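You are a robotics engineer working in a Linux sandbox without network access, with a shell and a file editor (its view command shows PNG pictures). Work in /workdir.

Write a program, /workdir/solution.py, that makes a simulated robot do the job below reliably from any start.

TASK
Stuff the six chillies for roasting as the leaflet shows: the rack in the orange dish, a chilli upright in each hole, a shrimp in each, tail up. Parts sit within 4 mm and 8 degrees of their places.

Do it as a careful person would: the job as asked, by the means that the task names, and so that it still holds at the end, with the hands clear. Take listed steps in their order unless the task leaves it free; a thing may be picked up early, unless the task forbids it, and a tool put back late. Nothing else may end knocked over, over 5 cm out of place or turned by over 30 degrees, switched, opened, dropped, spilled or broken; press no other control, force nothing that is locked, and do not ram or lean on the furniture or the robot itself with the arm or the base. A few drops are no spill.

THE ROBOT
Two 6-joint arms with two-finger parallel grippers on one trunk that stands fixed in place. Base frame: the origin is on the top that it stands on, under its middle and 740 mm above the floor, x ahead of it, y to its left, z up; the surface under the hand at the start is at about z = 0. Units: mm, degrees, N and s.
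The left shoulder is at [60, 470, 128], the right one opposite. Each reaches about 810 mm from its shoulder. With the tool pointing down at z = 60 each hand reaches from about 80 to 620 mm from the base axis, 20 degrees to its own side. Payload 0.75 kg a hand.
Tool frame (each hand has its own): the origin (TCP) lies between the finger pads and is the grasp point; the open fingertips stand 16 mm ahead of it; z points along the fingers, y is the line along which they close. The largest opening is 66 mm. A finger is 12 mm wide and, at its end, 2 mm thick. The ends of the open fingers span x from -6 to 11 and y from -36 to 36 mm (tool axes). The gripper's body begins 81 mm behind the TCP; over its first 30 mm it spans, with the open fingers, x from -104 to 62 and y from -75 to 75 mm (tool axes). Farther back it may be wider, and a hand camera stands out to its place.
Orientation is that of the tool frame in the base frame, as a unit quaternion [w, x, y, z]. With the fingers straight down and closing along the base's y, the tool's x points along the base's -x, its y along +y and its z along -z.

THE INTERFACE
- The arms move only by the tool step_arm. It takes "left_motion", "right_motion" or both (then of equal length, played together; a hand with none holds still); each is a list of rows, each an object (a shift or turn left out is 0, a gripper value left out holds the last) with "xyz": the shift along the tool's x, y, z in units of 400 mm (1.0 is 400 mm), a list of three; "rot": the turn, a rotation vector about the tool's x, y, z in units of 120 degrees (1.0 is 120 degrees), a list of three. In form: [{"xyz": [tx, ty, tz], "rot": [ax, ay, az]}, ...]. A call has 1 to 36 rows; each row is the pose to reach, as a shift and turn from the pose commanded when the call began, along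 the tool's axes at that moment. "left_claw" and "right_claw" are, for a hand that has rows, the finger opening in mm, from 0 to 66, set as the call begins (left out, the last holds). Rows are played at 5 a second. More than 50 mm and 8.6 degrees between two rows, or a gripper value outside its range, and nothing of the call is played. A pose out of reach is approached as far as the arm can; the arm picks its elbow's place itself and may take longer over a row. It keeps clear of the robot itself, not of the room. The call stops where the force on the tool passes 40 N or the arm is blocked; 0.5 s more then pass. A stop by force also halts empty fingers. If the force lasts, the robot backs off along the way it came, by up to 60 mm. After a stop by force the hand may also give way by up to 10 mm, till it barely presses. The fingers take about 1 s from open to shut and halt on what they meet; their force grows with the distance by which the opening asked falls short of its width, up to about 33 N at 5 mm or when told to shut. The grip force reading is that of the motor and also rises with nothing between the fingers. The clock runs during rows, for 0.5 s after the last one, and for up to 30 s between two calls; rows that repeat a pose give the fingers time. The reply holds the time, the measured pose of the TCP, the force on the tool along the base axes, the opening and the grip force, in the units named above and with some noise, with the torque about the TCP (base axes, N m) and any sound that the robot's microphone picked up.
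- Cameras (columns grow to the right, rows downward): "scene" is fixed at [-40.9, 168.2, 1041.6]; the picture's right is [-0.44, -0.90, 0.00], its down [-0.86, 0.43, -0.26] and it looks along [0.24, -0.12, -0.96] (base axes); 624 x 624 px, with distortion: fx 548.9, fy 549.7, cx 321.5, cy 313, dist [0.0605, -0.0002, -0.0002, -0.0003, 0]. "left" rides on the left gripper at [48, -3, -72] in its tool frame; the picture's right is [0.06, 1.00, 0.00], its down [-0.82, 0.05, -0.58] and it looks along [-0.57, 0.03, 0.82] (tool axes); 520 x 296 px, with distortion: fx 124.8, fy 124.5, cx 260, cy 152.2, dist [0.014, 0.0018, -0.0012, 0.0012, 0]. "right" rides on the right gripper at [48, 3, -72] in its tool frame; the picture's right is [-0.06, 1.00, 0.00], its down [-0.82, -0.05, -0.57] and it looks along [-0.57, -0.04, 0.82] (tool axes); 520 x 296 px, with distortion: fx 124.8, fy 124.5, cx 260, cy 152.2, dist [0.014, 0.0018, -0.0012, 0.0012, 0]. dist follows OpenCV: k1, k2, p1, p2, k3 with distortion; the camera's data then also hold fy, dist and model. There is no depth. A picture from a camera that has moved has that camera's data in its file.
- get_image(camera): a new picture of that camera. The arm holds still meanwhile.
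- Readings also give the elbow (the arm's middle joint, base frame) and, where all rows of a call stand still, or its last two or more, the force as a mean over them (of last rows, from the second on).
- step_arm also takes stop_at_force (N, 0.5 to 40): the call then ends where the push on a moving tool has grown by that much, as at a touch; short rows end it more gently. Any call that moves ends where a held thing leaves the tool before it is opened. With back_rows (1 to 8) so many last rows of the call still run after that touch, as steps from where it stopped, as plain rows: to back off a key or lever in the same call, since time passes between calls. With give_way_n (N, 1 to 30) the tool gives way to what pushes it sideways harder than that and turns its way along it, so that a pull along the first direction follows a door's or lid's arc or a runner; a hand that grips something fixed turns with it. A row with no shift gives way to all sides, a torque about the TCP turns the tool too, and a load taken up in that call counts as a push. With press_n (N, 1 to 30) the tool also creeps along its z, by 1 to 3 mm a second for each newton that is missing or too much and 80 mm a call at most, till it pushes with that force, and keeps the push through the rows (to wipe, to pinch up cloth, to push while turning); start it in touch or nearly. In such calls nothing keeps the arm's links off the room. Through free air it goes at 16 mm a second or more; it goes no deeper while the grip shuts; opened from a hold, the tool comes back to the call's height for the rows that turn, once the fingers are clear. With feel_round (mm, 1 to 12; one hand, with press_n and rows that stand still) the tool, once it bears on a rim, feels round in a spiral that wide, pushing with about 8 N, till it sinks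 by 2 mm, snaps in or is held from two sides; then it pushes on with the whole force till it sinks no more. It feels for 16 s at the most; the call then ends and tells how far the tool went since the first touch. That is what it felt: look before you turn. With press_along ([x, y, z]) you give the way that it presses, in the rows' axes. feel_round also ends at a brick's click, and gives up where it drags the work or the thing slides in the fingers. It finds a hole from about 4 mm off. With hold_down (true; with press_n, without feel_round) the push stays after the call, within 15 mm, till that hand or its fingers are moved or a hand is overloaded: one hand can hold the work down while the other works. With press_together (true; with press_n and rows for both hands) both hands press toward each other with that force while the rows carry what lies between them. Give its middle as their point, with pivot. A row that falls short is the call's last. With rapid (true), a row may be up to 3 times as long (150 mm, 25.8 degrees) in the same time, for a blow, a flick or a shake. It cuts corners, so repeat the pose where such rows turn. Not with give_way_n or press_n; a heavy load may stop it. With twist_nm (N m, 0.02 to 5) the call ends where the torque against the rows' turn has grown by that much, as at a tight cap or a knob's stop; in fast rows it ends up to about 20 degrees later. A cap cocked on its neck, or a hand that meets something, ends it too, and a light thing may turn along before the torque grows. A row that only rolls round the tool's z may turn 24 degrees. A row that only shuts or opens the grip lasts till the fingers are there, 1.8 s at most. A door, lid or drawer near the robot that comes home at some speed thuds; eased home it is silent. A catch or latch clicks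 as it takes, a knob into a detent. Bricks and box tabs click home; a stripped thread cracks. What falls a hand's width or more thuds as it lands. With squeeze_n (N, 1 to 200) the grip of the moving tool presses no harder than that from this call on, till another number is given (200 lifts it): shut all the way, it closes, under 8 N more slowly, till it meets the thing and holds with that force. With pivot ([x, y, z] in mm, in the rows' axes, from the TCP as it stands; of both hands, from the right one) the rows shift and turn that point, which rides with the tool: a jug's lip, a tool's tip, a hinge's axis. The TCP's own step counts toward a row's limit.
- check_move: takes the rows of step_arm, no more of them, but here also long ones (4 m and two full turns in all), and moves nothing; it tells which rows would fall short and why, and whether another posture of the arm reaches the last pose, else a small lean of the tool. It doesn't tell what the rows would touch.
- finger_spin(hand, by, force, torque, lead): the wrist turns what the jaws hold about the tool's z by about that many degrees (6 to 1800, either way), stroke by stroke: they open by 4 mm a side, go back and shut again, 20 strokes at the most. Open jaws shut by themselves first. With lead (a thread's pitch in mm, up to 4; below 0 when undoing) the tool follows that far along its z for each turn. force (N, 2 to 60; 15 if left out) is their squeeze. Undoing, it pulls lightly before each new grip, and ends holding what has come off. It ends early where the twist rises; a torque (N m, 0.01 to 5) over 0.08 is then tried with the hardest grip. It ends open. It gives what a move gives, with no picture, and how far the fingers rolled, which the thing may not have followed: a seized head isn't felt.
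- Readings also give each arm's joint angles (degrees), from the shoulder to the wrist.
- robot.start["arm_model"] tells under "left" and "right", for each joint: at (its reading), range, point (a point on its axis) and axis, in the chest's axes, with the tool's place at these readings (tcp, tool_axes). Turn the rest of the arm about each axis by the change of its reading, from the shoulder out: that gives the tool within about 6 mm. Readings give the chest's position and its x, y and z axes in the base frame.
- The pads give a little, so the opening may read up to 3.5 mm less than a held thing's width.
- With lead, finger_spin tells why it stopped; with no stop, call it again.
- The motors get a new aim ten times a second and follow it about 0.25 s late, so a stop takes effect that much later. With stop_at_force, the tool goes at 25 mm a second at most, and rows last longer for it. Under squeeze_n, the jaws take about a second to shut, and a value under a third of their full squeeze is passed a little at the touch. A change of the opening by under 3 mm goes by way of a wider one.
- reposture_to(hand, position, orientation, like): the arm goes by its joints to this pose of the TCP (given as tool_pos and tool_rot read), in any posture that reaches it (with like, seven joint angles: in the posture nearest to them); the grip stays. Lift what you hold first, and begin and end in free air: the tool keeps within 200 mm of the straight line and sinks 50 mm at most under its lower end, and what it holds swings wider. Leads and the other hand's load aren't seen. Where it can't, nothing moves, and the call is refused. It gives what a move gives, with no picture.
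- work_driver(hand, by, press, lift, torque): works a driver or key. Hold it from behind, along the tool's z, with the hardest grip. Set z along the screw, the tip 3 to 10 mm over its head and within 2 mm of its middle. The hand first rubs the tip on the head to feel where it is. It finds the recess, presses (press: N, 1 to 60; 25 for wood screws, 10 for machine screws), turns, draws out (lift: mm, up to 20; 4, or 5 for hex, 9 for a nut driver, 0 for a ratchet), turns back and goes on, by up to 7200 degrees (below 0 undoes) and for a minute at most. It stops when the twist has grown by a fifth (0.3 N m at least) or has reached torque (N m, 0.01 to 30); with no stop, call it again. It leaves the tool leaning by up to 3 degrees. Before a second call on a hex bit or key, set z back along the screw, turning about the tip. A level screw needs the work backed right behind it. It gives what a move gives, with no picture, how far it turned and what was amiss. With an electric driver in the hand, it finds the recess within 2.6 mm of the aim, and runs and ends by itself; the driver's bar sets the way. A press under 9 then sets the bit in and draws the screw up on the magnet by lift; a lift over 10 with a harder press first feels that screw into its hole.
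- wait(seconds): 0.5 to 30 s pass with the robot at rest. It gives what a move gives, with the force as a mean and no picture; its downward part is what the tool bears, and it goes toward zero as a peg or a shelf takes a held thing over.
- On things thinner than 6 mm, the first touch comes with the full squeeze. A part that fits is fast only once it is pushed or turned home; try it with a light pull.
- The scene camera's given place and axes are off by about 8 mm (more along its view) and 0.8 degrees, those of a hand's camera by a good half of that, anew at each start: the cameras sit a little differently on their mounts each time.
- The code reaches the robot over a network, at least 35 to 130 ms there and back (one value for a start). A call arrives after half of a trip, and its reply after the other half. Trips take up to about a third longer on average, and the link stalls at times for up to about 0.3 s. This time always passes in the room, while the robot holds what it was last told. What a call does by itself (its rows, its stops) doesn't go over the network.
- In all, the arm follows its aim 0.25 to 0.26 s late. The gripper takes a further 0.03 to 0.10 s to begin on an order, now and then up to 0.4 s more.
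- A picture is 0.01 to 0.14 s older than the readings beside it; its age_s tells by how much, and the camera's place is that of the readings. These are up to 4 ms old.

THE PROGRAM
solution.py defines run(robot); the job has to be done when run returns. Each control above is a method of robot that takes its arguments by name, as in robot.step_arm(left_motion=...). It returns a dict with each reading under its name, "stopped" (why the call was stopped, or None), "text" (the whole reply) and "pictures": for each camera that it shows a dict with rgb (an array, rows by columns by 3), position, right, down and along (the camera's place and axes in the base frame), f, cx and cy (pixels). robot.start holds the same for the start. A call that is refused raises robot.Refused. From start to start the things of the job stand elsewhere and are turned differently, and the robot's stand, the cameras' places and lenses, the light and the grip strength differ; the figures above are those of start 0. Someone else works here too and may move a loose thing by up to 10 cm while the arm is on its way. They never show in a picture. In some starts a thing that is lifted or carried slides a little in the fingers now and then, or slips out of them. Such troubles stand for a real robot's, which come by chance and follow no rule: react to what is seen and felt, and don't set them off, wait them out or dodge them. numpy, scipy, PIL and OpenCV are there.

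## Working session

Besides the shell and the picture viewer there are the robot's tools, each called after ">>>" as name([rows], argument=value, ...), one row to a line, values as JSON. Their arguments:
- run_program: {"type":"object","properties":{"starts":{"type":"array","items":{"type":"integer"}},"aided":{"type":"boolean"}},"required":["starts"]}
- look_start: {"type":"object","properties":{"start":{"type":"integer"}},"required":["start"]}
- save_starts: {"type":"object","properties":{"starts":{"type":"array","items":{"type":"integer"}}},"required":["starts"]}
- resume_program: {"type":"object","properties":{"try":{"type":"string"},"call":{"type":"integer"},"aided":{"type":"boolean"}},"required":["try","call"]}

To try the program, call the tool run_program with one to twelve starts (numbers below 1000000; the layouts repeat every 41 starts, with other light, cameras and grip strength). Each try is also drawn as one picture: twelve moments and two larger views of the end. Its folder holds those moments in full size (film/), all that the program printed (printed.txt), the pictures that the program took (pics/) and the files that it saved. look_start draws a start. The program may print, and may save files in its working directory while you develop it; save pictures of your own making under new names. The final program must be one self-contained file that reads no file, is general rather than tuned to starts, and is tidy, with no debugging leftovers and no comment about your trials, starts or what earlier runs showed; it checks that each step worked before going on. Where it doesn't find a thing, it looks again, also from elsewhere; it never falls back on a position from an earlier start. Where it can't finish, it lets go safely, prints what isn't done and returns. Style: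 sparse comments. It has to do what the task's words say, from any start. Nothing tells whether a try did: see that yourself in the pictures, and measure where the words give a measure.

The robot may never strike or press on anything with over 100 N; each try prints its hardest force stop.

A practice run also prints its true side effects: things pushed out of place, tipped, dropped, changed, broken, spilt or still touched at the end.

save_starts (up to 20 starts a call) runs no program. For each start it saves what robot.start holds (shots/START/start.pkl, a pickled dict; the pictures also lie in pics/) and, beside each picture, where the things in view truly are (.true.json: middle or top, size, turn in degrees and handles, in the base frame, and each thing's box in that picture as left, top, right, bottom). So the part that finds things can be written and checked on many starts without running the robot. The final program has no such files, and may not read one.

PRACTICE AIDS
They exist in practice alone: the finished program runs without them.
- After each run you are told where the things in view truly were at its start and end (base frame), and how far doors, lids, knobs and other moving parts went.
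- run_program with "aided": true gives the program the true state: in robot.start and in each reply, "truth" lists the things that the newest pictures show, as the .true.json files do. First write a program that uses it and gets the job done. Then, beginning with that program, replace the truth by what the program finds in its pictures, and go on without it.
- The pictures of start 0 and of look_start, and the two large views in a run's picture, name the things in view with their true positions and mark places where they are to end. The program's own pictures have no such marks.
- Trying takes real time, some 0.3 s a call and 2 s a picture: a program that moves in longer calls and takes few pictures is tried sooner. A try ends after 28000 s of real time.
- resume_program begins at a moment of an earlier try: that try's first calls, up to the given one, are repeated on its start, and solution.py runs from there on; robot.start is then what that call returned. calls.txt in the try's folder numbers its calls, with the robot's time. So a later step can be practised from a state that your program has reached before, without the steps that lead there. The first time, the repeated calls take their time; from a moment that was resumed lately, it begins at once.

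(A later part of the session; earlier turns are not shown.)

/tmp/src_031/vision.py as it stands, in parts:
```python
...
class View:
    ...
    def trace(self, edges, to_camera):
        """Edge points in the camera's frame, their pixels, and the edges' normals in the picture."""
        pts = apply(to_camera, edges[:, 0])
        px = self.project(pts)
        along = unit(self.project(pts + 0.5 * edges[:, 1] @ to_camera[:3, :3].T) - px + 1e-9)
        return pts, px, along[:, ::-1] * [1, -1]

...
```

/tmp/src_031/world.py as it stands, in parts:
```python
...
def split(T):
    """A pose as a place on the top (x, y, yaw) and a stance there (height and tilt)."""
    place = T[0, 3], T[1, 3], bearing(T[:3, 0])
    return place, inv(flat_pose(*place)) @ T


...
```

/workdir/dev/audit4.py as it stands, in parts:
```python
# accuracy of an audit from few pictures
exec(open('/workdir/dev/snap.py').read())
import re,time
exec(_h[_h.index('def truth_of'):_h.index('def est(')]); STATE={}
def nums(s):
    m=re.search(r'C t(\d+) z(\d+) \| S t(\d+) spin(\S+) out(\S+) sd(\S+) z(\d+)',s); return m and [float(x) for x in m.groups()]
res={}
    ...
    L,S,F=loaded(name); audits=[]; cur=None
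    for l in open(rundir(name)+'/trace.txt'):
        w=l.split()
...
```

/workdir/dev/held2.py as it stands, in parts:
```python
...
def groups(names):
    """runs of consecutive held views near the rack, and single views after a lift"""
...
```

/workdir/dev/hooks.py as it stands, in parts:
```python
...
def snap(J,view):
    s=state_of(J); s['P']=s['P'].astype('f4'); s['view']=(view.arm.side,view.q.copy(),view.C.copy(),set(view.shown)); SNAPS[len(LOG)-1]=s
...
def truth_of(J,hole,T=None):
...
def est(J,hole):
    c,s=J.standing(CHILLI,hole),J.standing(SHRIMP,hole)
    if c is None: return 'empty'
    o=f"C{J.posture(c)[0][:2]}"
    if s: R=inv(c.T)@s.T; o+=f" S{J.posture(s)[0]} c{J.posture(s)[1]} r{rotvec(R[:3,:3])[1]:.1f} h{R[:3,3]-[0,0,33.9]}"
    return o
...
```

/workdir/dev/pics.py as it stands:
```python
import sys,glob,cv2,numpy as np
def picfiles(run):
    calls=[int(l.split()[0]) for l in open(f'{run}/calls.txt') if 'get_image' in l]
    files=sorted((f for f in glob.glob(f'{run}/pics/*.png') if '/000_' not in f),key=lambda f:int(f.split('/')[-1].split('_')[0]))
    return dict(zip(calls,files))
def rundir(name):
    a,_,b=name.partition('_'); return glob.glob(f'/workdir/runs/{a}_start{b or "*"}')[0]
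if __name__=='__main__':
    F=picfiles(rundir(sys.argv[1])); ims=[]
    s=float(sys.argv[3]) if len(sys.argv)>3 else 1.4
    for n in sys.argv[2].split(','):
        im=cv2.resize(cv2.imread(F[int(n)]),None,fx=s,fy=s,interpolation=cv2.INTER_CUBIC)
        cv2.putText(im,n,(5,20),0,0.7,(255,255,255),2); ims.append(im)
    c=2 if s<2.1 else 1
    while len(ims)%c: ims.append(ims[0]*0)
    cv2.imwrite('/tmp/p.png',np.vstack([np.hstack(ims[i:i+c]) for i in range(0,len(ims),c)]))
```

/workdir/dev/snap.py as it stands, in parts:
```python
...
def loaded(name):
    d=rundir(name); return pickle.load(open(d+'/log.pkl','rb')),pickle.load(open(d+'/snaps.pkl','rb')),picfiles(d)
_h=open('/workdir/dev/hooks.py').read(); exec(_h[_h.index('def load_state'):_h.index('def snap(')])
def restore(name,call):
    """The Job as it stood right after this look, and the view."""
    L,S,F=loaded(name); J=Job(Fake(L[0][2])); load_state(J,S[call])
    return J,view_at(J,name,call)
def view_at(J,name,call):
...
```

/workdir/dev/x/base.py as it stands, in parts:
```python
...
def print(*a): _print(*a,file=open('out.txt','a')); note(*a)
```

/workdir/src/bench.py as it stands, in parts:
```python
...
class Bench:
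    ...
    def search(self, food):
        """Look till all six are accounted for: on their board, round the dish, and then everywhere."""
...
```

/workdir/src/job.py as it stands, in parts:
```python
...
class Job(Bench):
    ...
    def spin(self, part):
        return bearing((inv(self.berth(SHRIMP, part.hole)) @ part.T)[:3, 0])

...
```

```bash
cd /workdir; export OMP_NUM_THREADS=1; cat > /tmp/a.py <<'EOF'
exec(open('/workdir/dev/snap.py').read())
import re
exec(_h[_h.index('def truth_of'):_h.index('def est(')]); STATE={}
def nums(s):
    m=re.search(r'C t(\d+) z(\d+) \| S t(\d+) spin(\S+) out(\S+) sd(\S+) z(\d+)',s); return m and [float(x) for x in m.groups()]
for name in ('033_19','033_23','033_24'):
    L,S,F=loaded(name)
    for l in open(rundir(name)+'/trace.txt'):
        w=l.split()
        if len(w)>5 and w[2]=='#prod' and w[4]=='open' and w[3][0]=='W':
            i,h=int(w[0]),int(w[5]); a=nums(truth_of(None,h,L[i][2]['truth']))
            if not a or a[6]>=71 or a[0]<4: continue
            t0=L[i-1][2]['t']; o=f'{name} {i} '; nxt=0
            for n in range(i-1,min(i+45,len(L))):
                r=L[n][2]
                if 't' in r and r['t']-t0>=nxt and nxt<50:
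                    b=nums(truth_of(None,h,r['truth'])); nxt+=10
                    if b: o+=f"| {r['t']-t0:.0f}s C{b[0]:.0f} S{b[2]:.0f} o{b[4]:.0f} s{b[5]:.0f} "
            print(o)
EOF
python3 /tmp/a.py
```

```text
033_19 529 | 0s C5 S2 o2 s-2 | 13s C5 S2 o2 s-2 | 22s C5 S2 o2 s-2 | 34s C5 S2 o2 s-2 | 40s C5 S2 o2 s-2 
033_19 605 | 0s C4 S9 o3 s5 | 12s C4 S9 o3 s5 | 21s C4 S9 o3 s5 | 30s C4 S9 o3 s5 | 40s C4 S9 o3 s5 
033_19 642 | 0s C6 S4 o0 s1 | 11s C6 S4 o0 s1 | 23s C6 S4 o0 s1 | 31s C6 S4 o0 s1 | 40s C5 S5 o1 s2 
033_19 679 | 0s C5 S7 o1 s4 | 12s C5 S7 o1 s4 | 21s C5 S7 o1 s4 | 31s C5 S7 o1 s4 | 40s C5 S8 o1 s4 
033_19 750 | 0s C4 S10 o4 s5 | 11s C4 S10 o4 s5 | 26s C4 S10 o4 s5 | 32s C4 S10 o4 s5 | 40s C4 S10 o4 s5 
033_19 788 | 0s C5 S3 o1 s4 | 14s C5 S3 o1 s4 | 23s C5 S3 o1 s4 | 33s C5 S3 o1 s4 | 42s C5 S4 o1 s4 
033_23 627 | 0s C5 S7 o2 s4 | 12s C5 S7 o2 s4 | 22s C5 S7 o2 s4 | 31s C5 S7 o2 s4 | 40s C4 S7 o3 s4 
033_23 773 | 0s C6 S3 o-1 s-0 | 11s C6 S3 o-1 s-0 | 26s C6 S3 o-1 s-0 | 32s C6 S3 o-1 s-0 | 40s C6 S4 o-0 s-1 
033_23 848 | 0s C4 S8 o3 s4 | 11s C4 S8 o3 s4 | 20s C4 S8 o3 s4 | 30s C4 S8 o3 s4 | 40s C4 S8 o3 s4 
033_23 925 | 0s C4 S8 o2 s5 | 11s C4 S8 o2 s5 | 23s C4 S8 o2 s5 | 32s C4 S9 o2 s5 | 40s C4 S9 o3 s5 
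033_23 1000 | 0s C4 S8 o4 s5 | 11s C4 S8 o4 s5 | 25s C4 S8 o4 s5 | 31s C4 S8 o4 s5 | 41s C3 S8 o4 s5 
033_24 630 | 0s C6 S2 o-0 s-1 | 12s C6 S2 o-0 s-1 | 21s C6 S2 o-0 s-1 | 31s C6 S2 o-0 s-1 | 40s C6 S2 o-0 s-1 
033_24 668 | 0s C5 S8 o2 s4 | 13s C5 S8 o2 s4 | 21s C5 S8 o2 s4 | 34s C5 S8 o2 s4 | 41s C4 S8 o2 s4 
033_24 929 | 0s C6 S3 o0 s3 | 11s C6 S3 o0 s3 | 21s C6 S3 o0 s3 | 31s C6 S3 o0 s3 | 40s C6 S3 o0 s3 
```

```bash
cd /workdir; ls; wc -l src/*; cat dev/build.sh; cat src/job.py
```

```text
__pycache__
dev
pics
runs
shots
solution.py
src
start0
v
   193 src/arm.py
   310 src/bench.py
   128 src/food.py
   714 src/job.py
   154 src/kin.py
   140 src/plan.py
    79 src/room.py
   169 src/shapes.py
   241 src/vision.py
   247 src/world.py
  2375 total
#!/bin/bash
cd /workdir; (cd src; cat kin.py arm.py room.py vision.py shapes.py world.py food.py plan.py bench.py job.py) > solution.py; [ $# -gt 0 ] && cat "$@" >> solution.py; python3 -m py_compile solution.py


# --------------------------------------------------------------------- job

HOVER = 48.0
# A shrimp's tail topples it unless its chilli leans inward a little; the rack stops that lean at CAP.
LEAN, CAP = 5.0, 6.3
TIPPED, PLAY = np.array([-4.2, 0.0]), 5.4
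Plan = namedtuple("Plan", "score arm part grip how")
Stop = namedtuple("Stop", "score hole spin drop")


def about(point, turn):
    return pose(None, point) @ pose(rot(turn)) @ pose(None, -np.asarray(point, float))


def is_tipped(mouth):
    return np.linalg.norm(mouth) > 3.8 and mouth[0] < -3.4 and abs(mouth[1]) < 2.2


def likelier(narrow, wide):
    return wide if wide.quality > narrow.quality + 0.08 else narrow


def best(plans, what):
    plan = max(plans, key=lambda plan: plan.score, default=None)
    if plan is None or plan.score == -np.inf:
        raise Setback("no way to " + what)
    return plan


class Job(Bench):
    def __init__(self, robot):
        super().__init__(robot)
        self.kept, self.unchecked, self.inspected = set(), set(), None
        self.drift = pose()

    def holder(self):
        return next((arm for arm in self.arms if arm.held is not None), None)

    def is_open(self, food, hole):
        return self.standing(food, hole) is None and (food is CHILLI or self.standing(CHILLI, hole) is not None)

    def room_for(self, *parts):
        return self.room(None, [*parts, *self.arms, *(arm.held for arm in self.arms)])

    def close_on(self, arm, part, grip, hold, refresh):
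        """Come down on a part, looking on the way, and grip it. `grip` is the tool's pose in its frame."""
        self.make_way(arm)
        self.open_wide(arm)
        entry = backed(grip, 14) if hold.aside else grip
        self.travel(arm, arm.solve(raised(part.T @ entry, HOVER), 1.0))
        refresh(self.look(arm))
        arm.grip(hold.opening, rows=2)
        self.reach(arm, raised(part.T @ entry, 0 if hold.aside else 20), within=2.0, point=pad(hold.depth))
        miss = self.reach(arm, part.T @ grip, 7, 1.2, pad(hold.depth))
        if np.linalg.norm(miss) > 4.5:
            raise Setback(f"the fingers didn't get round the {part.kind.name}")
        if not hold.width[0] < arm.grip(0, hold.squeeze, rows=7) < hold.width[1]:
            arm.grip(hold.opening)
            raise Setback(f"the fingers missed the {part.kind.name}")
        off_centre = (inv(arm.T) @ part.T @ grip @ [*pad(hold.depth), 1])[1]
        part.put(shifted(part.T, -off_centre * arm.T[:3, 1]), lambda: arm.T)
        arm.held, arm.load, part.hole, part.hold = part, part.kind.mass, None, hold

    def see_rack(self, view):
        if "rack" not in view.shown:
            self.doubted.add("rack")
            raise Setback("the rack isn't where it was")

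    def measure_held(self, *views):
        """See how the part sits in the fingers; False while in doubt. One picture alone isn't believed on a long slide."""
        part = views[0].arm.held
        sights, pivot = [(view.from_hand(), Room().hides) for view in views], pose(None, pad(part.hold.depth))
        narrow, wide = (fit(part.kind, part.local, pivot, spread, sights, filled=False) for spread in ([2, 3, 2, 1.2, 0.6, 1.2], [2, 14, 2, 6, 0.6, 6]))
        found = likelier(narrow, wide)
        if found.quality < 0.85 - 0.11 * len(views) or len(views) == 1 and found is wide and gap(narrow.T, wide.T)[0] > 3:
            return False
        part.local = found.T
        return True

    def study_held(self, arm, poses):
        """Look at the held part from these poses of the tool, till it is plain how it sits."""
        views = []
        for T in poses:
            if T is not None:
                q = arm.solve(T, 1.0)
                if q is None:
                    continue
                self.travel(arm, q)
            views.append(self.look(arm))
            if self.measure_held(*views):
                return True
        return False

    def let_go(self, arm, carrier):
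        part = arm.held
        part.put(part.T, self.carrier(carrier))
        arm.held, arm.load = None, 0.0
        arm.grip(part.hold.release)
        return part

    def withdraw(self, arm, back=35.0):
        for mm, up in ((back, 30), (back, 10), (0, 45), (back / 2, 10), (0, 20)):
            T = backed(arm.T, mm)
            first, second = arm.line(T), arm.line(raised(T, up), start=T)
            if first and second:
                return self.check(arm, arm.follow(first + second))

    # The rack

    def rack_ends(self, rack, dish):
        return min((dish @ pose(rot([0, 0, turn])) for turn in (0, 180)), key=lambda T: gap(rack, T)[1])

    def plan_rack(self):
        rack, dish = self.world.spot("rack"), raised(self.world.spot("dish"), FLOOR)
        goal, room = self.rack_ends(rack, dish), self.room_for("rack", "dish")
        stops = [rack, raised(rack, HOVER), raised(blend(rack, goal, 0.5), HOVER), raised(goal, HOVER), goal]
        plans = []
        for arm, (lean, grip) in product(self.arms, top_grips(RACK.top)):
            score = ease(arm, room, [T @ grip for T in stops], 48, 100) - abs(lean) / 2
            if score > -np.inf:
                spare = SHOULDER_NM - arm.chain.weight(arm.solve(rack @ grip), RACK.mass)[1]
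                plans.append(Plan(score + 30 * min(spare - 0.6, 0), arm, None, grip, None))
        return best(plans, "carry the rack")

    def lift_rack(self):
        self.confirm(self.nearer_arm(self.world.spot("rack")[:3, 3]), *{"rack", "dish"} & (self.world.known | {"rack"}))
        plan = self.plan_rack()
        arm, rack = plan.arm, Part(RACK, self.carrier("rack"), self.world.spot("rack"))
        self.close_on(arm, rack, plan.grip, RACK.top, self.see_rack)
        self.parts.append(rack)
        self.world.known.discard("rack")
        self.seated = self.fallen = False
        self.reach(arm, raised(arm.T, HOVER), free=False)
        return arm

    def over(self, arm, T, height):
        """The tool's pose with the held rack this high over T."""
        return raised(self.rack_ends(arm.held.T, T), height) @ inv(arm.held.local)

    def bring_rack(self, arm):
        """Hold the rack over the dish. It hides the dish from its own hand, so the other hand looks."""
        other = self.other(arm)
        self.measure_held(self.look(arm))
        for _ in range(4):
            if "dish" not in self.world.known - self.doubted:
                before = self.world.spot("dish")
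                self.hold_aside(arm, before[:3, 3])
                self.locate("dish")
                unmoved = gap(before, self.world.spot("dish"))[0] < 5
            else:
                unmoved = False
            dish = self.world.spot("dish")
            self.make_way(arm)
            self.travel(arm, arm.solve(self.over(arm, dish, FLOOR + HOVER), 1.0))
            room, away = self.free_space(other), bearing(dish[:3, 3] - other.chain.shoulder)
            around = (gaze(other, room, self.balls(other), dish[:3, 3], distance, away + turn + 180, away + turn, slant, 15)
                      for distance, turn, slant in product((230, 290), (-45, -20, 0, 20, 45), (40, 55)))
            if unmoved or self.peer(other, "dish", around, 3):
                return self.make_way(arm)
            self.doubted.add("dish")
        raise Setback("the dish doesn't stay in its place")

    def hold_aside(self, arm, spot):
        self.make_way(arm)
        room, balls, plans = self.free_space(arm), self.balls(arm), []
        for way, far in product(range(0, 360, 30), (130, 180)):
            q = arm.solve(pose(arm.T[:3, :3], spot * [1, 1, 0] + far * heading(way) + (DECK + HOVER + 15) * UP))
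            if q is not None and clearance(arm, room, q, balls) > 15:
                seen = np.linalg.norm(arm.tool(q)[:3, 3] - self.other(arm).chain.shoulder)
                plans.append(Plan(far / 10 + seen / 30 - strain(q), arm, None, None, q))
        self.travel(arm, best(plans, "hold the rack aside").how)

    def lower_rack(self, arm):
        """Set the rack into the dish. An end that catches on the rim tilts it, and the aim is shifted away from that end."""
        rack, aim = arm.held, np.zeros(3)

        def tool(height):
            return self.over(arm, shifted(self.world.spot("dish"), aim), FLOOR + height)

        for _ in range(4):
            if not self.study_held(arm, [None, tool(HOVER + 20), tool(HOVER + 40)]):
                raise Setback("the rack isn't seen in the fingers")
            self.reach(arm, tool(32), 15, 1.0, free=False)
            self.reach(arm, tool(9), 5, free=False)
            self.study_held(arm, [None, None])
            slope = rack.T[:3, 2] * [1, 1, 0]
            if np.linalg.norm(slope) < 0.05 and rack.T[2, 3] < FLOOR + 16:
                break
            aim += 20 * slope
            self.reach(arm, raised(arm.T, 30), free=False)
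        else:
            raise Setback("the rack doesn't go into the dish")
        self.reach(arm, tool(2.5), 3, 0.9, free=False)
        self.parts.remove(self.let_go(arm, "dish"))
        outward = np.sign(rack.T[0, 1])
        self.world.put_into("rack", "dish", flat_pose(*rack.T[:2, 3], bearing(outward * rack.T[:3, 0]), FLOOR))
        self.world.loosen("rack", 2.5, 1.5)
        self.world.known.discard("dish")
        self.seated = True
        self.withdraw(arm, 30)

    def rack_misfit(self):
        """How far the rack is from the dish's middle, judged by the handles from both ends."""
        self.confirm(self.nearer_arm(self.world.spot("rack")[:3, 3]), "rack")
        views = []
        for turn in (0, 35, -35):
            for end in (1, -1):
                target = apply(self.world.spot("rack"), [end * 70, 0, DECK])
                arm, toward = self.nearer_arm(apply(self.world.spot("rack"), [end * 400, 0, 0])), bearing(-end * self.world.spot("rack")[:3, 0]) + turn
                view = self.glance(arm, target, 170, toward + 180, toward, 25, 18)
                if view is not None and "rack" in view.shown:
                    views.append(view)
            if not views:
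                self.doubted.add("rack")
                raise Setback("the rack isn't seen")
            dish = raised(self.world.spot("rack"), -FLOOR)
            found = self.measure(Handle, dish, dish, [0.01, 0.01, 2, 3, 3, 0.01], views, ["dish", *self.arms])
            if found.quality > 0.45 and found.count > 20:
                self.world.put_into("dish", "rack", found.T)
                self.world.known.discard("dish")
                self.drift = inv(found.T) @ dish
                return np.linalg.norm(apply(self.drift, HOLES) - HOLES, axis=1).max()
        self.drift = pose()
        return np.inf

    def nudge_rack(self):
        """Slide the rack to the dish's middle by the tab at the end that is farther off."""
        home = inv(self.drift)
        end = max((pose(None, [x, 0, 0]) for x in (92, -92)), key=lambda end: gap(end, home @ end)[0])
        tab = Part(TAB, self.carrier("rack"), self.world.spot("rack") @ end)
        arm, _ = self.regrip(tab, [(0, None, [])])
        self.parts.append(tab)
        self.unchecked.update(part.hole for part in self.parts if part.kind is SHRIMP and part.hole is not None)
        goal = self.world.spot("rack") @ home
        self.reach(arm, goal @ end @ inv(tab.local), 1.5, 0.6, pad(TAB.top.depth), free=False)
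        self.world.put_into("rack", "rack", goal)
        self.drop_tab(arm)

    def drop_tab(self, arm):
        self.parts.remove(self.let_go(arm, "rack"))
        self.world.loosen("rack", 1.5, 1.0)
        self.withdraw(arm)

    def seat_rack(self, allowed):
        """See that the rack sits within so many mm of the dish's middle."""
        for turn in range(7):
            misfit = self.rack_misfit() if self.seated else np.inf
            if misfit < allowed + 0.15 * turn:
                return
            if misfit < 7:
                self.nudge_rack()
            elif all(part.hole is None for part in self.parts):
                arm = self.holder() or self.lift_rack()
                self.bring_rack(arm)
                self.lower_rack(arm)
            else:
                break
        raise Setback("the rack isn't seen to sit in the middle of the dish")

    # Planning for chillies and shrimps

    def seat(self, hole):
        return self.world.spot("rack") @ CHILLI.seat(hole)

    def berth(self, food, hole, spin=0.0):
        """Where a part is to be let down to."""
        if food is CHILLI:
            return self.seat(hole) @ about([0, 0, WAIST], [0, -LEAN, 0]) @ pose(rot([0, 0, spin]))
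        return self.standing(CHILLI, hole).T @ pose(rot([0, 0, spin]), [0, 0, food.level])

    def nest(self, hole, spin=0.0):
        """A shrimp's pose in a chilli that leans as it should."""
        return self.berth(CHILLI, hole, spin) @ pose(None, [0, 0, SHRIMP.level])

    def tipping(self, hole, point):
        """The pose of a lifted shrimp that passes through this point of the mouth's plane."""
        head = np.array([-0.5, 0, SHRIMP.level + 5])
        return self.seat(hole) @ pose(rot(np.degrees(np.cross(UP, unit([*point, LENGTH] - head)))), head)

    def perch(self, hole):
        """A shrimp's pose just over its chilli's floor, with its head against the outer wall: from there it can't fall far."""
        return self.seat(hole) @ pose(rot([0, -3, 0]), [3.2, 0, SHRIMP.level + 1.2])

    def wedge(self, hole, axes, mouth, opening):
        """The tool's pose with its fingertips against the outer side of a chilli whose mouth lies this far out."""
        corner = pad(0) - [5.1 * np.sign(axes[0, 0]), 0, 0]
        return self.seat(hole) @ pose(axes, [0.8 * mouth + np.sqrt(16.7 ** 2 - opening ** 2 / 4), 0, 63] - axes @ corner)

    def stops(self, arm, room, food, hole, grip, hold, drops):
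        """The turns about the upright with which a part can be let into a hole; a shrimp's right turn is much preferred."""
        for spin in range(0, 360, 10) if hold is not food.top else [0]:
            T, cost = self.berth(food, hole, spin), 0
            if food is SHRIMP and spin:
                cost = 25 if room.gaps(placed(T @ pose(rot([0, 10, 0])), food.balls[-4:])).min() > 3 else np.inf
            above = ease(arm, room, [raised(T, HOVER) @ grip], hold.release) - cost
            for drop in drops if above > -np.inf else []:
                P = raised(T, drop) @ grip
                yield Stop(above + ease(arm, room, [P, backed(P, 35)], hold.release) - drop + drops[0], hole, spin, drop)

    def best_stop(self, arm, room, food, hole, grip, hold, drops):
< truncated lines 326-436 >
...     def tool(height):
            return raised(self.berth(part.kind, hole, spin), height) @ inv(part.local)

        if not self.study_held(arm, [tool(HOVER + rise) for rise in (6, 36, 66)]) and part.hold is not part.kind.top:
            return False
        if gap(arm.T, tool(HOVER + 6))[0] > 12:
            self.travel(arm, arm.solve(tool(HOVER + 6), 1.0))
            self.look(arm)
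        if "rack" not in self.doubted and gap(before, part.local)[0] < 5:
            for height, step, within in ((HOVER, 12, 1.5), (drop + 14, 8, 1.2), (drop, 5, 1.2)):
                self.reach(arm, tool(height), step, within, part.local[:3, 3])
            self.release(arm, hole, spin)
        return True

    def place(self, part, hole, spin=0.0):
        """Note a part as standing in a hole, till a look tells better."""
        part.put(self.berth(part.kind, hole, spin * (part.kind is SHRIMP)), self.carrier("rack"))
        part.hole = hole
        self.unchecked.add(hole)

    def release(self, arm, hole, spin=0.0):
        self.place(self.let_go(arm, "rack"), hole, spin)
        self.world.loosen("rack", 0.6, 0.3)
        self.withdraw(arm)

    def lose(self, arm):
        """What slips out over an empty hole may have gone into it."""
        part, T = arm.held, arm.held.T
        super().lose(arm)
        for hole in range(6) if isinstance(part.kind, Food) else []:
            if self.is_open(part.kind, hole):
                local = inv(self.berth(part.kind, hole)) @ T
                if np.linalg.norm(local[:2, 3]) < 18:
                    self.place(part, hole, bearing(local[:3, 0]))
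                    self.parts.append(part)

    def regrip(self, part, ways):
        plan = self.plan_regrip(part, ways)
        self.unchecked.update({part.hole} - {None})
        if part.kind is SHRIMP:
            # The fingers aim to right a leaning shrimp a little: an error toward its lean would push the rack.
            aside = apply(inv(part.T) @ self.seat(part.hole), [0, 0, 85])[1]
            part.put(part.T @ pose(rot([np.clip(-0.4 * aside, -3.5, 3.5), 0, 0])))
        self.close_on(plan.arm, part, plan.grip, part.kind.top, self.see_rack)
        return plan.arm, plan.how

    def straighten(self, hole):
        part, T = self.standing(CHILLI, hole), self.berth(CHILLI, hole)
        arm, _ = self.regrip(part, [(0, None, [raised(T, 4)])])
        grip, tip = inv(part.local), part.local[:3, 3]
        self.reach(arm, raised(part.T, 4) @ grip)
        self.reach(arm, raised(T, 4) @ grip, 3, 0.8, tip)
        self.reach(arm, raised(T, 0.3) @ grip, 2, 0.8, tip, free=False)
        self.release(arm, hole)

    def lean_chilli(self, hole, mouth):
        """A seated chilli rocks about its waist; its mouth tells how far."""
        turn = np.degrees(np.cross(UP, [*mouth, 0]) / (LENGTH - WAIST))
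        self.standing(CHILLI, hole).put(self.seat(hole) @ about([0, 0, WAIST], turn))

    def sight_mouth(self, arm, hole):
        mouth = find_mouth(self.look(arm), self.seat(hole))
        if mouth is not None:
            self.lean_chilli(hole, mouth)
        return mouth

    def plan_prod(self, hole):
        room, plans = self.room_for(self.standing(CHILLI, hole), self.standing(SHRIMP, hole)), []
        for arm, lean, (head, sign) in product(self.arms, (10, 15, 20, 25), ((0, -1), (180, 1))):
            axes = tool_axes(head, sign * lean)
            poses = [raised(self.wedge(hole, axes, 7, 24), HOVER), self.wedge(hole, axes, 7, 24), self.wedge(hole, axes, -5, 24)]
            score = ease(arm, room, poses, 30) - abs(lean - 15) / 3 - 4 * (arm in self.parked)
            if score > -np.inf:
                plans.append(Plan(score - np.abs(arm.solve(poses[0]) - arm.q).max() / 30, arm, None, None, axes))
        return best(plans, "tip a chilli")

    def prod(self, hole):
        pass

    def nestle(self, hole):
        """Turn a shrimp's tail outward, tip its chilli inward, and stand the shrimp on its head."""
        part = self.standing(SHRIMP, hole)
        arm, (poses, spin) = self.regrip(part, list(self.turns(part)))
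        grip, head = inv(part.local), part.local[:3, 3]
        self.reach(arm, poses[0] @ grip, 6, 1.5, head)
        path = [arm.solve(T @ grip, 1.0) for T in poses[1:]]
        if any(q is None for q in path):
            raise Setback(f"the {arm.side} arm doesn't reach")
        self.check(arm, arm.follow(path))
        if not spin:
            self.reach(arm, self.tipping(hole, [-6.5, 0]) @ grip, 3, free=False)
        self.reach(arm, (raised(self.nest(hole, spin), 1.5) if spin else self.perch(hole)) @ grip, 3, 1.0, head, free=False)
        self.release(arm, hole, spin)
        if not spin:
            self.prod(hole)

    def lift_out(self, part, hole):
        T = self.berth(SHRIMP, hole)
        arm, _ = self.regrip(part, [(0, None, [raised(T, HOVER), T])])
        self.reach(arm, raised(arm.T, HOVER))

    # Checking

    def measure_standing(self, part, views):
        level, spread = (WAIST, [3, 3, 0.01, 1, 1, 1.2]) if part.kind is CHILLI else (20, [3.5, 4, 6, 1.5, 1.5, 2])
        chilli, pivot = self.standing(CHILLI, part.hole), pose(None, [0, 0, level])
        room = self.room(views[0].arm, [part, chilli])

        def hides(eye, pts):
            return room.hides(eye, pts) | (part is not chilli and walled_in(*(apply(inv(chilli.T), p) for p in (eye, pts))))

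        guesses, fits = [(part.T, 1), (part.T, 2.5)], []
        if part.kind is SHRIMP:
            upright = raised(self.berth(SHRIMP, part.hole, self.spin(part)), 1.5)
            guesses += [(upright @ pose(rot(11 * heading(way))), 1.3) for way in range(0, 360, 45)]
            guesses += [(upright @ pose(rot([0, 0, spin]) @ rot([0, 7, 0])), 2) for spin in range(30, 360, 30)]
        for T, wide in guesses:
            for search, scale in ((True, wide), (False, 1.5), (False, 1.5)):
                found = fit(part.kind, T, T @ pivot, scale * np.array(spread), [(view, hides) for view in views], search)
                T = found.T
            fits.append(found)
            if max(found.quality for found in fits) > (0.78 if len(fits) < 10 else 0.7):
                break
        return max(fits, key=lambda found: found.quality)

    def update_standing(self, part, views):
        """Take a standing part's pose from these pictures if they bear it out; gives by what margin they do."""
        found = self.measure_standing(part, views)
        if found.quality > part.kind.standing_bar:
            part.put(found.T)
            mouth = apply(inv(self.seat(part.hole)) @ part.T, [0, 0, LENGTH])
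            if part.kind is CHILLI and mouth[2] < LENGTH + 2:
                self.lean_chilli(part.hole, mouth[:2])
        return found.quality - part.kind.standing_bar

    def spin(self, part):
        return bearing((inv(self.berth(SHRIMP, part.hole)) @ part.T)[:3, 0])

    def inspect(self, hole):
        """Measure what stands in a hole, from two sides or more."""
        busy = [arm for arm in self.arms if arm not in self.parked]
        arm, views = busy[0] if busy else self.nearer_arm(self.world.spot("rack")[:3, 3]), []
        self.confirm(arm, "rack")
        target = apply(self.world.spot("rack"), HOLES[hole] + [0, 0, 30])
        away, parts = bearing(target - arm.chain.shoulder), [self.standing(food, hole) for food in (CHILLI, SHRIMP)]
        parts, margins = [part for part in parts if part is not None], []
        for turn, slant in ((-50, 40), (50, 40), (0, 10), (-90, 25), (90, 25)):
            view = self.glance(arm, target, 140, away + turn + 180, away + turn, slant, 13)
            if view is not None and "rack" in view.shown:
                views.append(view)
                if len(views) > 2 or len(views) == 2 and angle(*(view.C[:3, 3] - target for view in views)) > 25:
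                    margins = [self.update_standing(part, views) for part in parts]
                    if min(margins, default=1) > (0.11 if len(views) == 2 else 0):
                        break
        if parts and not margins:
            self.doubted.add("rack")
            raise Setback("the rack isn't seen")
        self.unchecked.discard(hole)
        self.inspected = hole
        if parts and margins[-1] <= 0:
            self.parts.remove(parts[-1])
            raise Setback(f"the {parts[-1].kind.name} doesn't stand in its place")

    def recall(self, food):
        """A part that lies nowhere may stand in the rack after all."""
        for hole in range(6):
            if self.count(food) < 6 and self.is_open(food, hole):
                self.parts.append(Part(food, pose, pose()))
                self.place(self.parts[-1], hole)
                with suppress(Setback):
                    self.inspect(hole)

    def posture(self, part, drift=pose()):
        """A standing part's turn (sideways, outward, round the upright) and the shift of its middle, against its place."""
        local = inv(part.kind.seat(part.hole)) @ drift @ part.local
        return rotvec(local[:3, :3]), part.kind.centre(local) - part.kind.middle

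    def is_crooked(self, part, slack=0.0):
        (sideways, outward, spin), shift = self.posture(part)
        if part.kind is CHILLI:
            return shift[2] > 1.5
        off = max(np.linalg.norm(shift), np.linalg.norm(self.posture(part, self.drift)[1]) - 0.4)
        return np.linalg.norm([sideways, max(outward, -CAP), spin]) > 7.3 + slack or off > 3.2 + slack

    # The order of the work

    def fill(self, food, hole):
        """Get a part to stand in a hole, a shrimp with its tail outward."""
        for _ in range(16):
            part = self.standing(food, hole)
            stray = next((part for part in self.parts if part.kind is SHRIMP and part.hole is not None and part not in self.kept), None)
            if self.holder() is not None:
                self.deliver(self.holder(), hole)
            elif self.unchecked:
                self.inspect(min(self.unchecked))
            elif food is SHRIMP and self.standing(CHILLI, hole) is None:
                return
            elif part is None:
                self.lift_out(stray, hole) if food is SHRIMP and stray else self.fetch(food, hole)
            elif food is CHILLI and self.is_crooked(part) and self.standing(SHRIMP, hole) is None:
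                self.straighten(hole)
            elif food is SHRIMP and abs(self.spin(part)) > 12:
                self.nestle(hole)
            else:
                return self.kept.add(part)
        raise Setback(f"the {food.name} doesn't get into its place")

    def set_right(self, hole, slack):
        """Get a shrimp to stand straight; it is stood anew only after a fresh look."""
        for tries_left in (4, 3, 2, 1, 0):
            self.fill(SHRIMP, hole)
            part = self.standing(SHRIMP, hole)
            if part is None or not tries_left or not self.is_crooked(part, slack):
                return
            self.nestle(hole) if self.inspected == hole else self.unchecked.add(hole)

    def audit(self):
        self.unchecked.update(range(6))
        while self.unchecked:
            self.inspect(min(self.unchecked))

    def faults(self, slack):
        for food, hole in product((CHILLI, SHRIMP), range(6)):
            part = self.standing(food, hole)
            if part is None or self.is_crooked(part, slack):
                yield f"the {food.name} of hole {hole + 1} is " + ("missing" if part is None else "crooked")

    def recover(self):
        for arm in self.arms:
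            with suppress(Setback, self.robot.Refused):
                if arm.held is not None and arm.held.kind is TAB:
                    self.drop_tab(arm)
                if clearance(arm, self.room(arm, [arm.held]), arm.q, self.balls(arm)) < 12 or arm.held is None and arm.T[2, 3] < 100:
                    self.withdraw(arm, 0 if arm.held else 35)

    def set_down(self, arm):
        """Be rid of a held part: on its board if that can be done, else just over what lies under it."""
        part = arm.held
        if isinstance(part.kind, Food):
            with suppress(Setback):
                return self.lay_down(arm, next((hole for hole in range(6) if self.standing(CHILLI, hole)), 0) if part.kind is SHRIMP else 0)
        if arm.held is part:
            room, balls = self.room(arm, [part]), self.balls(arm)
            drop = next(mm for mm in range(0, 900, 2) if room.gaps(placed(raised(arm.T, -mm), balls)).min() < 2)
            with suppress(Setback):
                self.reach(arm, raised(arm.T, -drop), 5, free=False)
            if arm.held is part:
                self.lose(arm)
            self.withdraw(arm)

    def persist(self, step, *details, tries=5):
        for _ in range(tries):
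            try:
                step(*details)
                return True
            except (Setback, self.robot.Refused) as why:
                print(f"Setback: {why}.")
                self.recover()
        if self.holder() is not None:
            with suppress(Setback, self.robot.Refused):
                self.set_down(self.holder())
        return False

    def order(self, food):
        """The far row first; in each row, first the hole farthest from where the parts lie."""
        holes, board = apply(self.world.spot("rack"), HOLES), self.world.spot(food.board)[:3, 3]
        return sorted(range(6), key=lambda hole: (hole // 3, -np.linalg.norm(holes[hole] - board)))

    def work(self):
        """Do the job; returns what isn't done."""
        if not self.persist(self.survey, tries=2):
            return ["the things weren't all found, so nothing was begun"]
        for food in (CHILLI, SHRIMP):
            self.persist(self.search, food)
        if not self.persist(self.seat_rack, 2.5):
            return ["the rack isn't in the dish, and no chilli or shrimp is in place"]
        for hole in self.order(CHILLI):
            self.persist(self.fill, CHILLI, hole)
        self.persist(self.seat_rack, 1.4, tries=2)
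        for hole in self.order(SHRIMP):
            self.persist(self.fill, SHRIMP, hole)
        self.persist(self.seat_rack, 1.6, tries=2)
        for turn in range(12):
            slack = min(0.1 * turn, 0.6)
            # The rows take turns, so that their pushes on the rack cancel.
            for hole in (0, 5, 2, 3, 1, 4):
                self.persist(self.fill, CHILLI, hole, tries=2)
                self.persist(self.set_right, hole, slack)
            centred = self.persist(self.seat_rack, 2.4 + slack, tries=2)
            checked = self.persist(self.audit, tries=3)
            left = list(self.faults(slack + 0.1)) + ["the rack isn't seen to be centred"] * (not centred) + ["the holes aren't all checked"] * (not checked)
            if not left:
                break
        return left


def run(robot):
    job = Job(robot)
    left = job.work()
    for arm in job.arms:
        job.persist(job.park, arm, tries=2)
    print("Not done: " + "; ".join(left) + "." if left else "All six chillies are stuffed.")
```

```bash
cd /workdir; sed -n 324,440p src/job.py
```

```text
    def plan_fetch(self, food, hole):
        """The best part to fetch; failing that, one to lift with a steeper hand and lay down better."""
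        plans, ends, hold = [], {}, food.sides[0]
        for part in self.lying(food):
            around = self.room_for(part)
            urge = 200 * (self.ground(*part.centre[:2])[0] == "rack")
            plans += [plan._replace(score=plan.score + urge, part=part) for plan in self.fetches(food, part.T, around, hole, ends)]
            for arm, (key, grip) in product(self.arms, side_grips(hold, part.T, (0, 10, 20, 30)).items()):
                score = ease(arm, around, [part.T @ grip, raised(part.T, HOVER) @ grip], hold.opening)
                plans.append(Plan(score + urge - 80 - key[2] / 3 - np.linalg.norm(part.centre - arm.chain.shoulder) / 50, arm, part, grip, hold))
        return best(plans, f"pick up a {food.name}")

    def plan_rest(self, arm, hole):
        """A free spot on the board from which the held part can be fetched."""
        part, board = arm.held, self.world.spot(arm.held.kind.board)
        food, room, grip = part.kind, self.room_for(), inv(part.local)
        options, ends = [], {}
        for x, y, yaw, rest in product(range(-80, 81, 40), range(-80, 81, 40), range(0, 360, 30), range(len(food.rests))):
            T = food.lying(*apply(board, [x, y, 0])[:2], yaw, rest, BOARD)
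            if (T @ grip)[2, 2] < -0.5 and room.gaps(placed(raised(T, 12), food.balls)).min() > 8:
                options.append((ease(arm, room, [raised(T, 2) @ grip, raised(T, HOVER) @ grip], part.hold.opening), len(options), T))
        plans = []
        for score, _, T in sorted(options, reverse=True)[:150]:
            if score > -np.inf:
                onward = max((plan.score for plan in self.fetches(food, T, room, hole, ends)), default=-np.inf)
                plans.append(Plan(score + max(onward, -200) - gap(T, part.T)[1] / 30, arm, part, grip, T))
        return best(plans, f"lay the {food.name} down").how

    def plan_regrip(self, part, ways):
        """How to grip a standing part from above for one of these ways, each with its cost and the poses that it takes."""
        room, hold, plans = self.room_for(part), part.kind.top, []
        for arm, (lean, grip) in product(self.arms, top_grips(hold)):
            start = ease(arm, room, [part.T @ grip, raised(part.T, HOVER) @ grip], hold.opening) - abs(lean) / 3 - 4 * (arm in self.parked)
            for cost, way, poses in ways if start > -np.inf else []:
                plans.append(Plan(start + ease(arm, room, [T @ grip for T in poses], hold.release) - cost, arm, part, grip, way))
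        return best(plans, f"grip the {part.kind.name} from above")

    def turns(self, part):
        """The ways to turn a standing shrimp's tail outward, or at a cost halfway, while its head stays in the chilli."""
        hole, spin = part.hole, self.spin(part)
        others = self.room_for(part, self.standing(CHILLI, hole))
        for start, lift in product((spin, spin - 360 * np.sign(spin)), (5, 16, 28)):
            for end in (0, spin / 2) if start == spin and abs(spin) > 40 else (0,):
                poses = [raised(self.nest(hole, s), lift) for s in np.linspace(start, end, int(abs(start - end) / 8) + 2)]
                free = min(others.gaps(placed(T, SHRIMP.balls[3:])).min() for T in poses)
                last = [] if end else [self.tipping(hole, [-9, 0])]
                if free > 1:
                    yield lift / 3 + abs(start) / 30 + 2 * max(7 - free, 0) + 60 * bool(end), (poses, end), [part.T, *poses, *last, self.nest(hole, end)]

    # Handling chillies and shrimps

    def fetch(self, food, hole):
        self.search(food)
        if not self.lying(food):
            self.recall(food)
            raise Setback(f"no {food.name} is left to fetch")
        _, arm, part, grip, hold = self.plan_fetch(food, hole)
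        known = self.count(food)

        def refresh(view):
            self.review(view, food, part)
            if part not in self.parts or self.count(food) < known:
                raise Setback(f"a {food.name} isn't where it was")

        self.close_on(arm, part, grip, hold, refresh)
        self.reach(arm, raised(arm.T, HOVER), 16)
        self.measure_held(self.look(arm))

    def lay_down(self, arm, hole):
        part, T = arm.held, self.plan_rest(arm, hole)
        self.travel(arm, arm.solve(raised(T, HOVER) @ inv(part.local), 1.0))
        self.measure_held(self.look(arm))
        self.reach(arm, raised(T, 20) @ inv(part.local), within=2.0)
        self.reach(arm, raised(T, 2) @ inv(part.local), 6, 1.5)
        self.let_go(arm, part.kind.board).put(T)
        self.withdraw(arm, 20)

    def deliver(self, arm, hole):
        """Stand the held part in the rack, or lay it down where this grip won't do."""
        part = arm.held
        self.confirm(arm, "rack")
        stop = self.best_stop(arm, self.room_for(), part.kind, hole, inv(part.local), part.hold, part.hold.drops)
        if stop.score == -np.inf or not self.stand(arm, *stop[1:]):
            self.lay_down(arm, hole)

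    def stand(self, arm, hole, spin, drop):
        """Let the held part down into its place, unless it has slid. False if it can't be seen how it sits."""
        part, before = arm.held, arm.held.local

        def tool(height):
            return raised(self.berth(part.kind, hole, spin), height) @ inv(part.local)

        if not self.study_held(arm, [tool(HOVER + rise) for rise in (6, 36, 66)]) and part.hold is not part.kind.top:
            return False
        if gap(arm.T, tool(HOVER + 6))[0] > 12:
            self.travel(arm, arm.solve(tool(HOVER + 6), 1.0))
            self.look(arm)
        if "rack" not in self.doubted and gap(before, part.local)[0] < 5:
            for height, step, within in ((HOVER, 12, 1.5), (drop + 14, 8, 1.2), (drop, 5, 1.2)):
                self.reach(arm, tool(height), step, within, part.local[:3, 3])
            self.release(arm, hole, spin)
        return True

    def place(self, part, hole, spin=0.0):
        """Note a part as standing in a hole, till a look tells better."""
        part.put(self.berth(part.kind, hole, spin * (part.kind is SHRIMP)), self.carrier("rack"))
        part.hole = hole
        self.unchecked.add(hole)

    def release(self, arm, hole, spin=0.0):
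        self.place(self.let_go(arm, "rack"), hole, spin)
        self.world.loosen("rack", 0.6, 0.3)
        self.withdraw(arm)

    def lose(self, arm):
        """What slips out over an empty hole may have gone into it."""
        part, T = arm.held, arm.held.T
```

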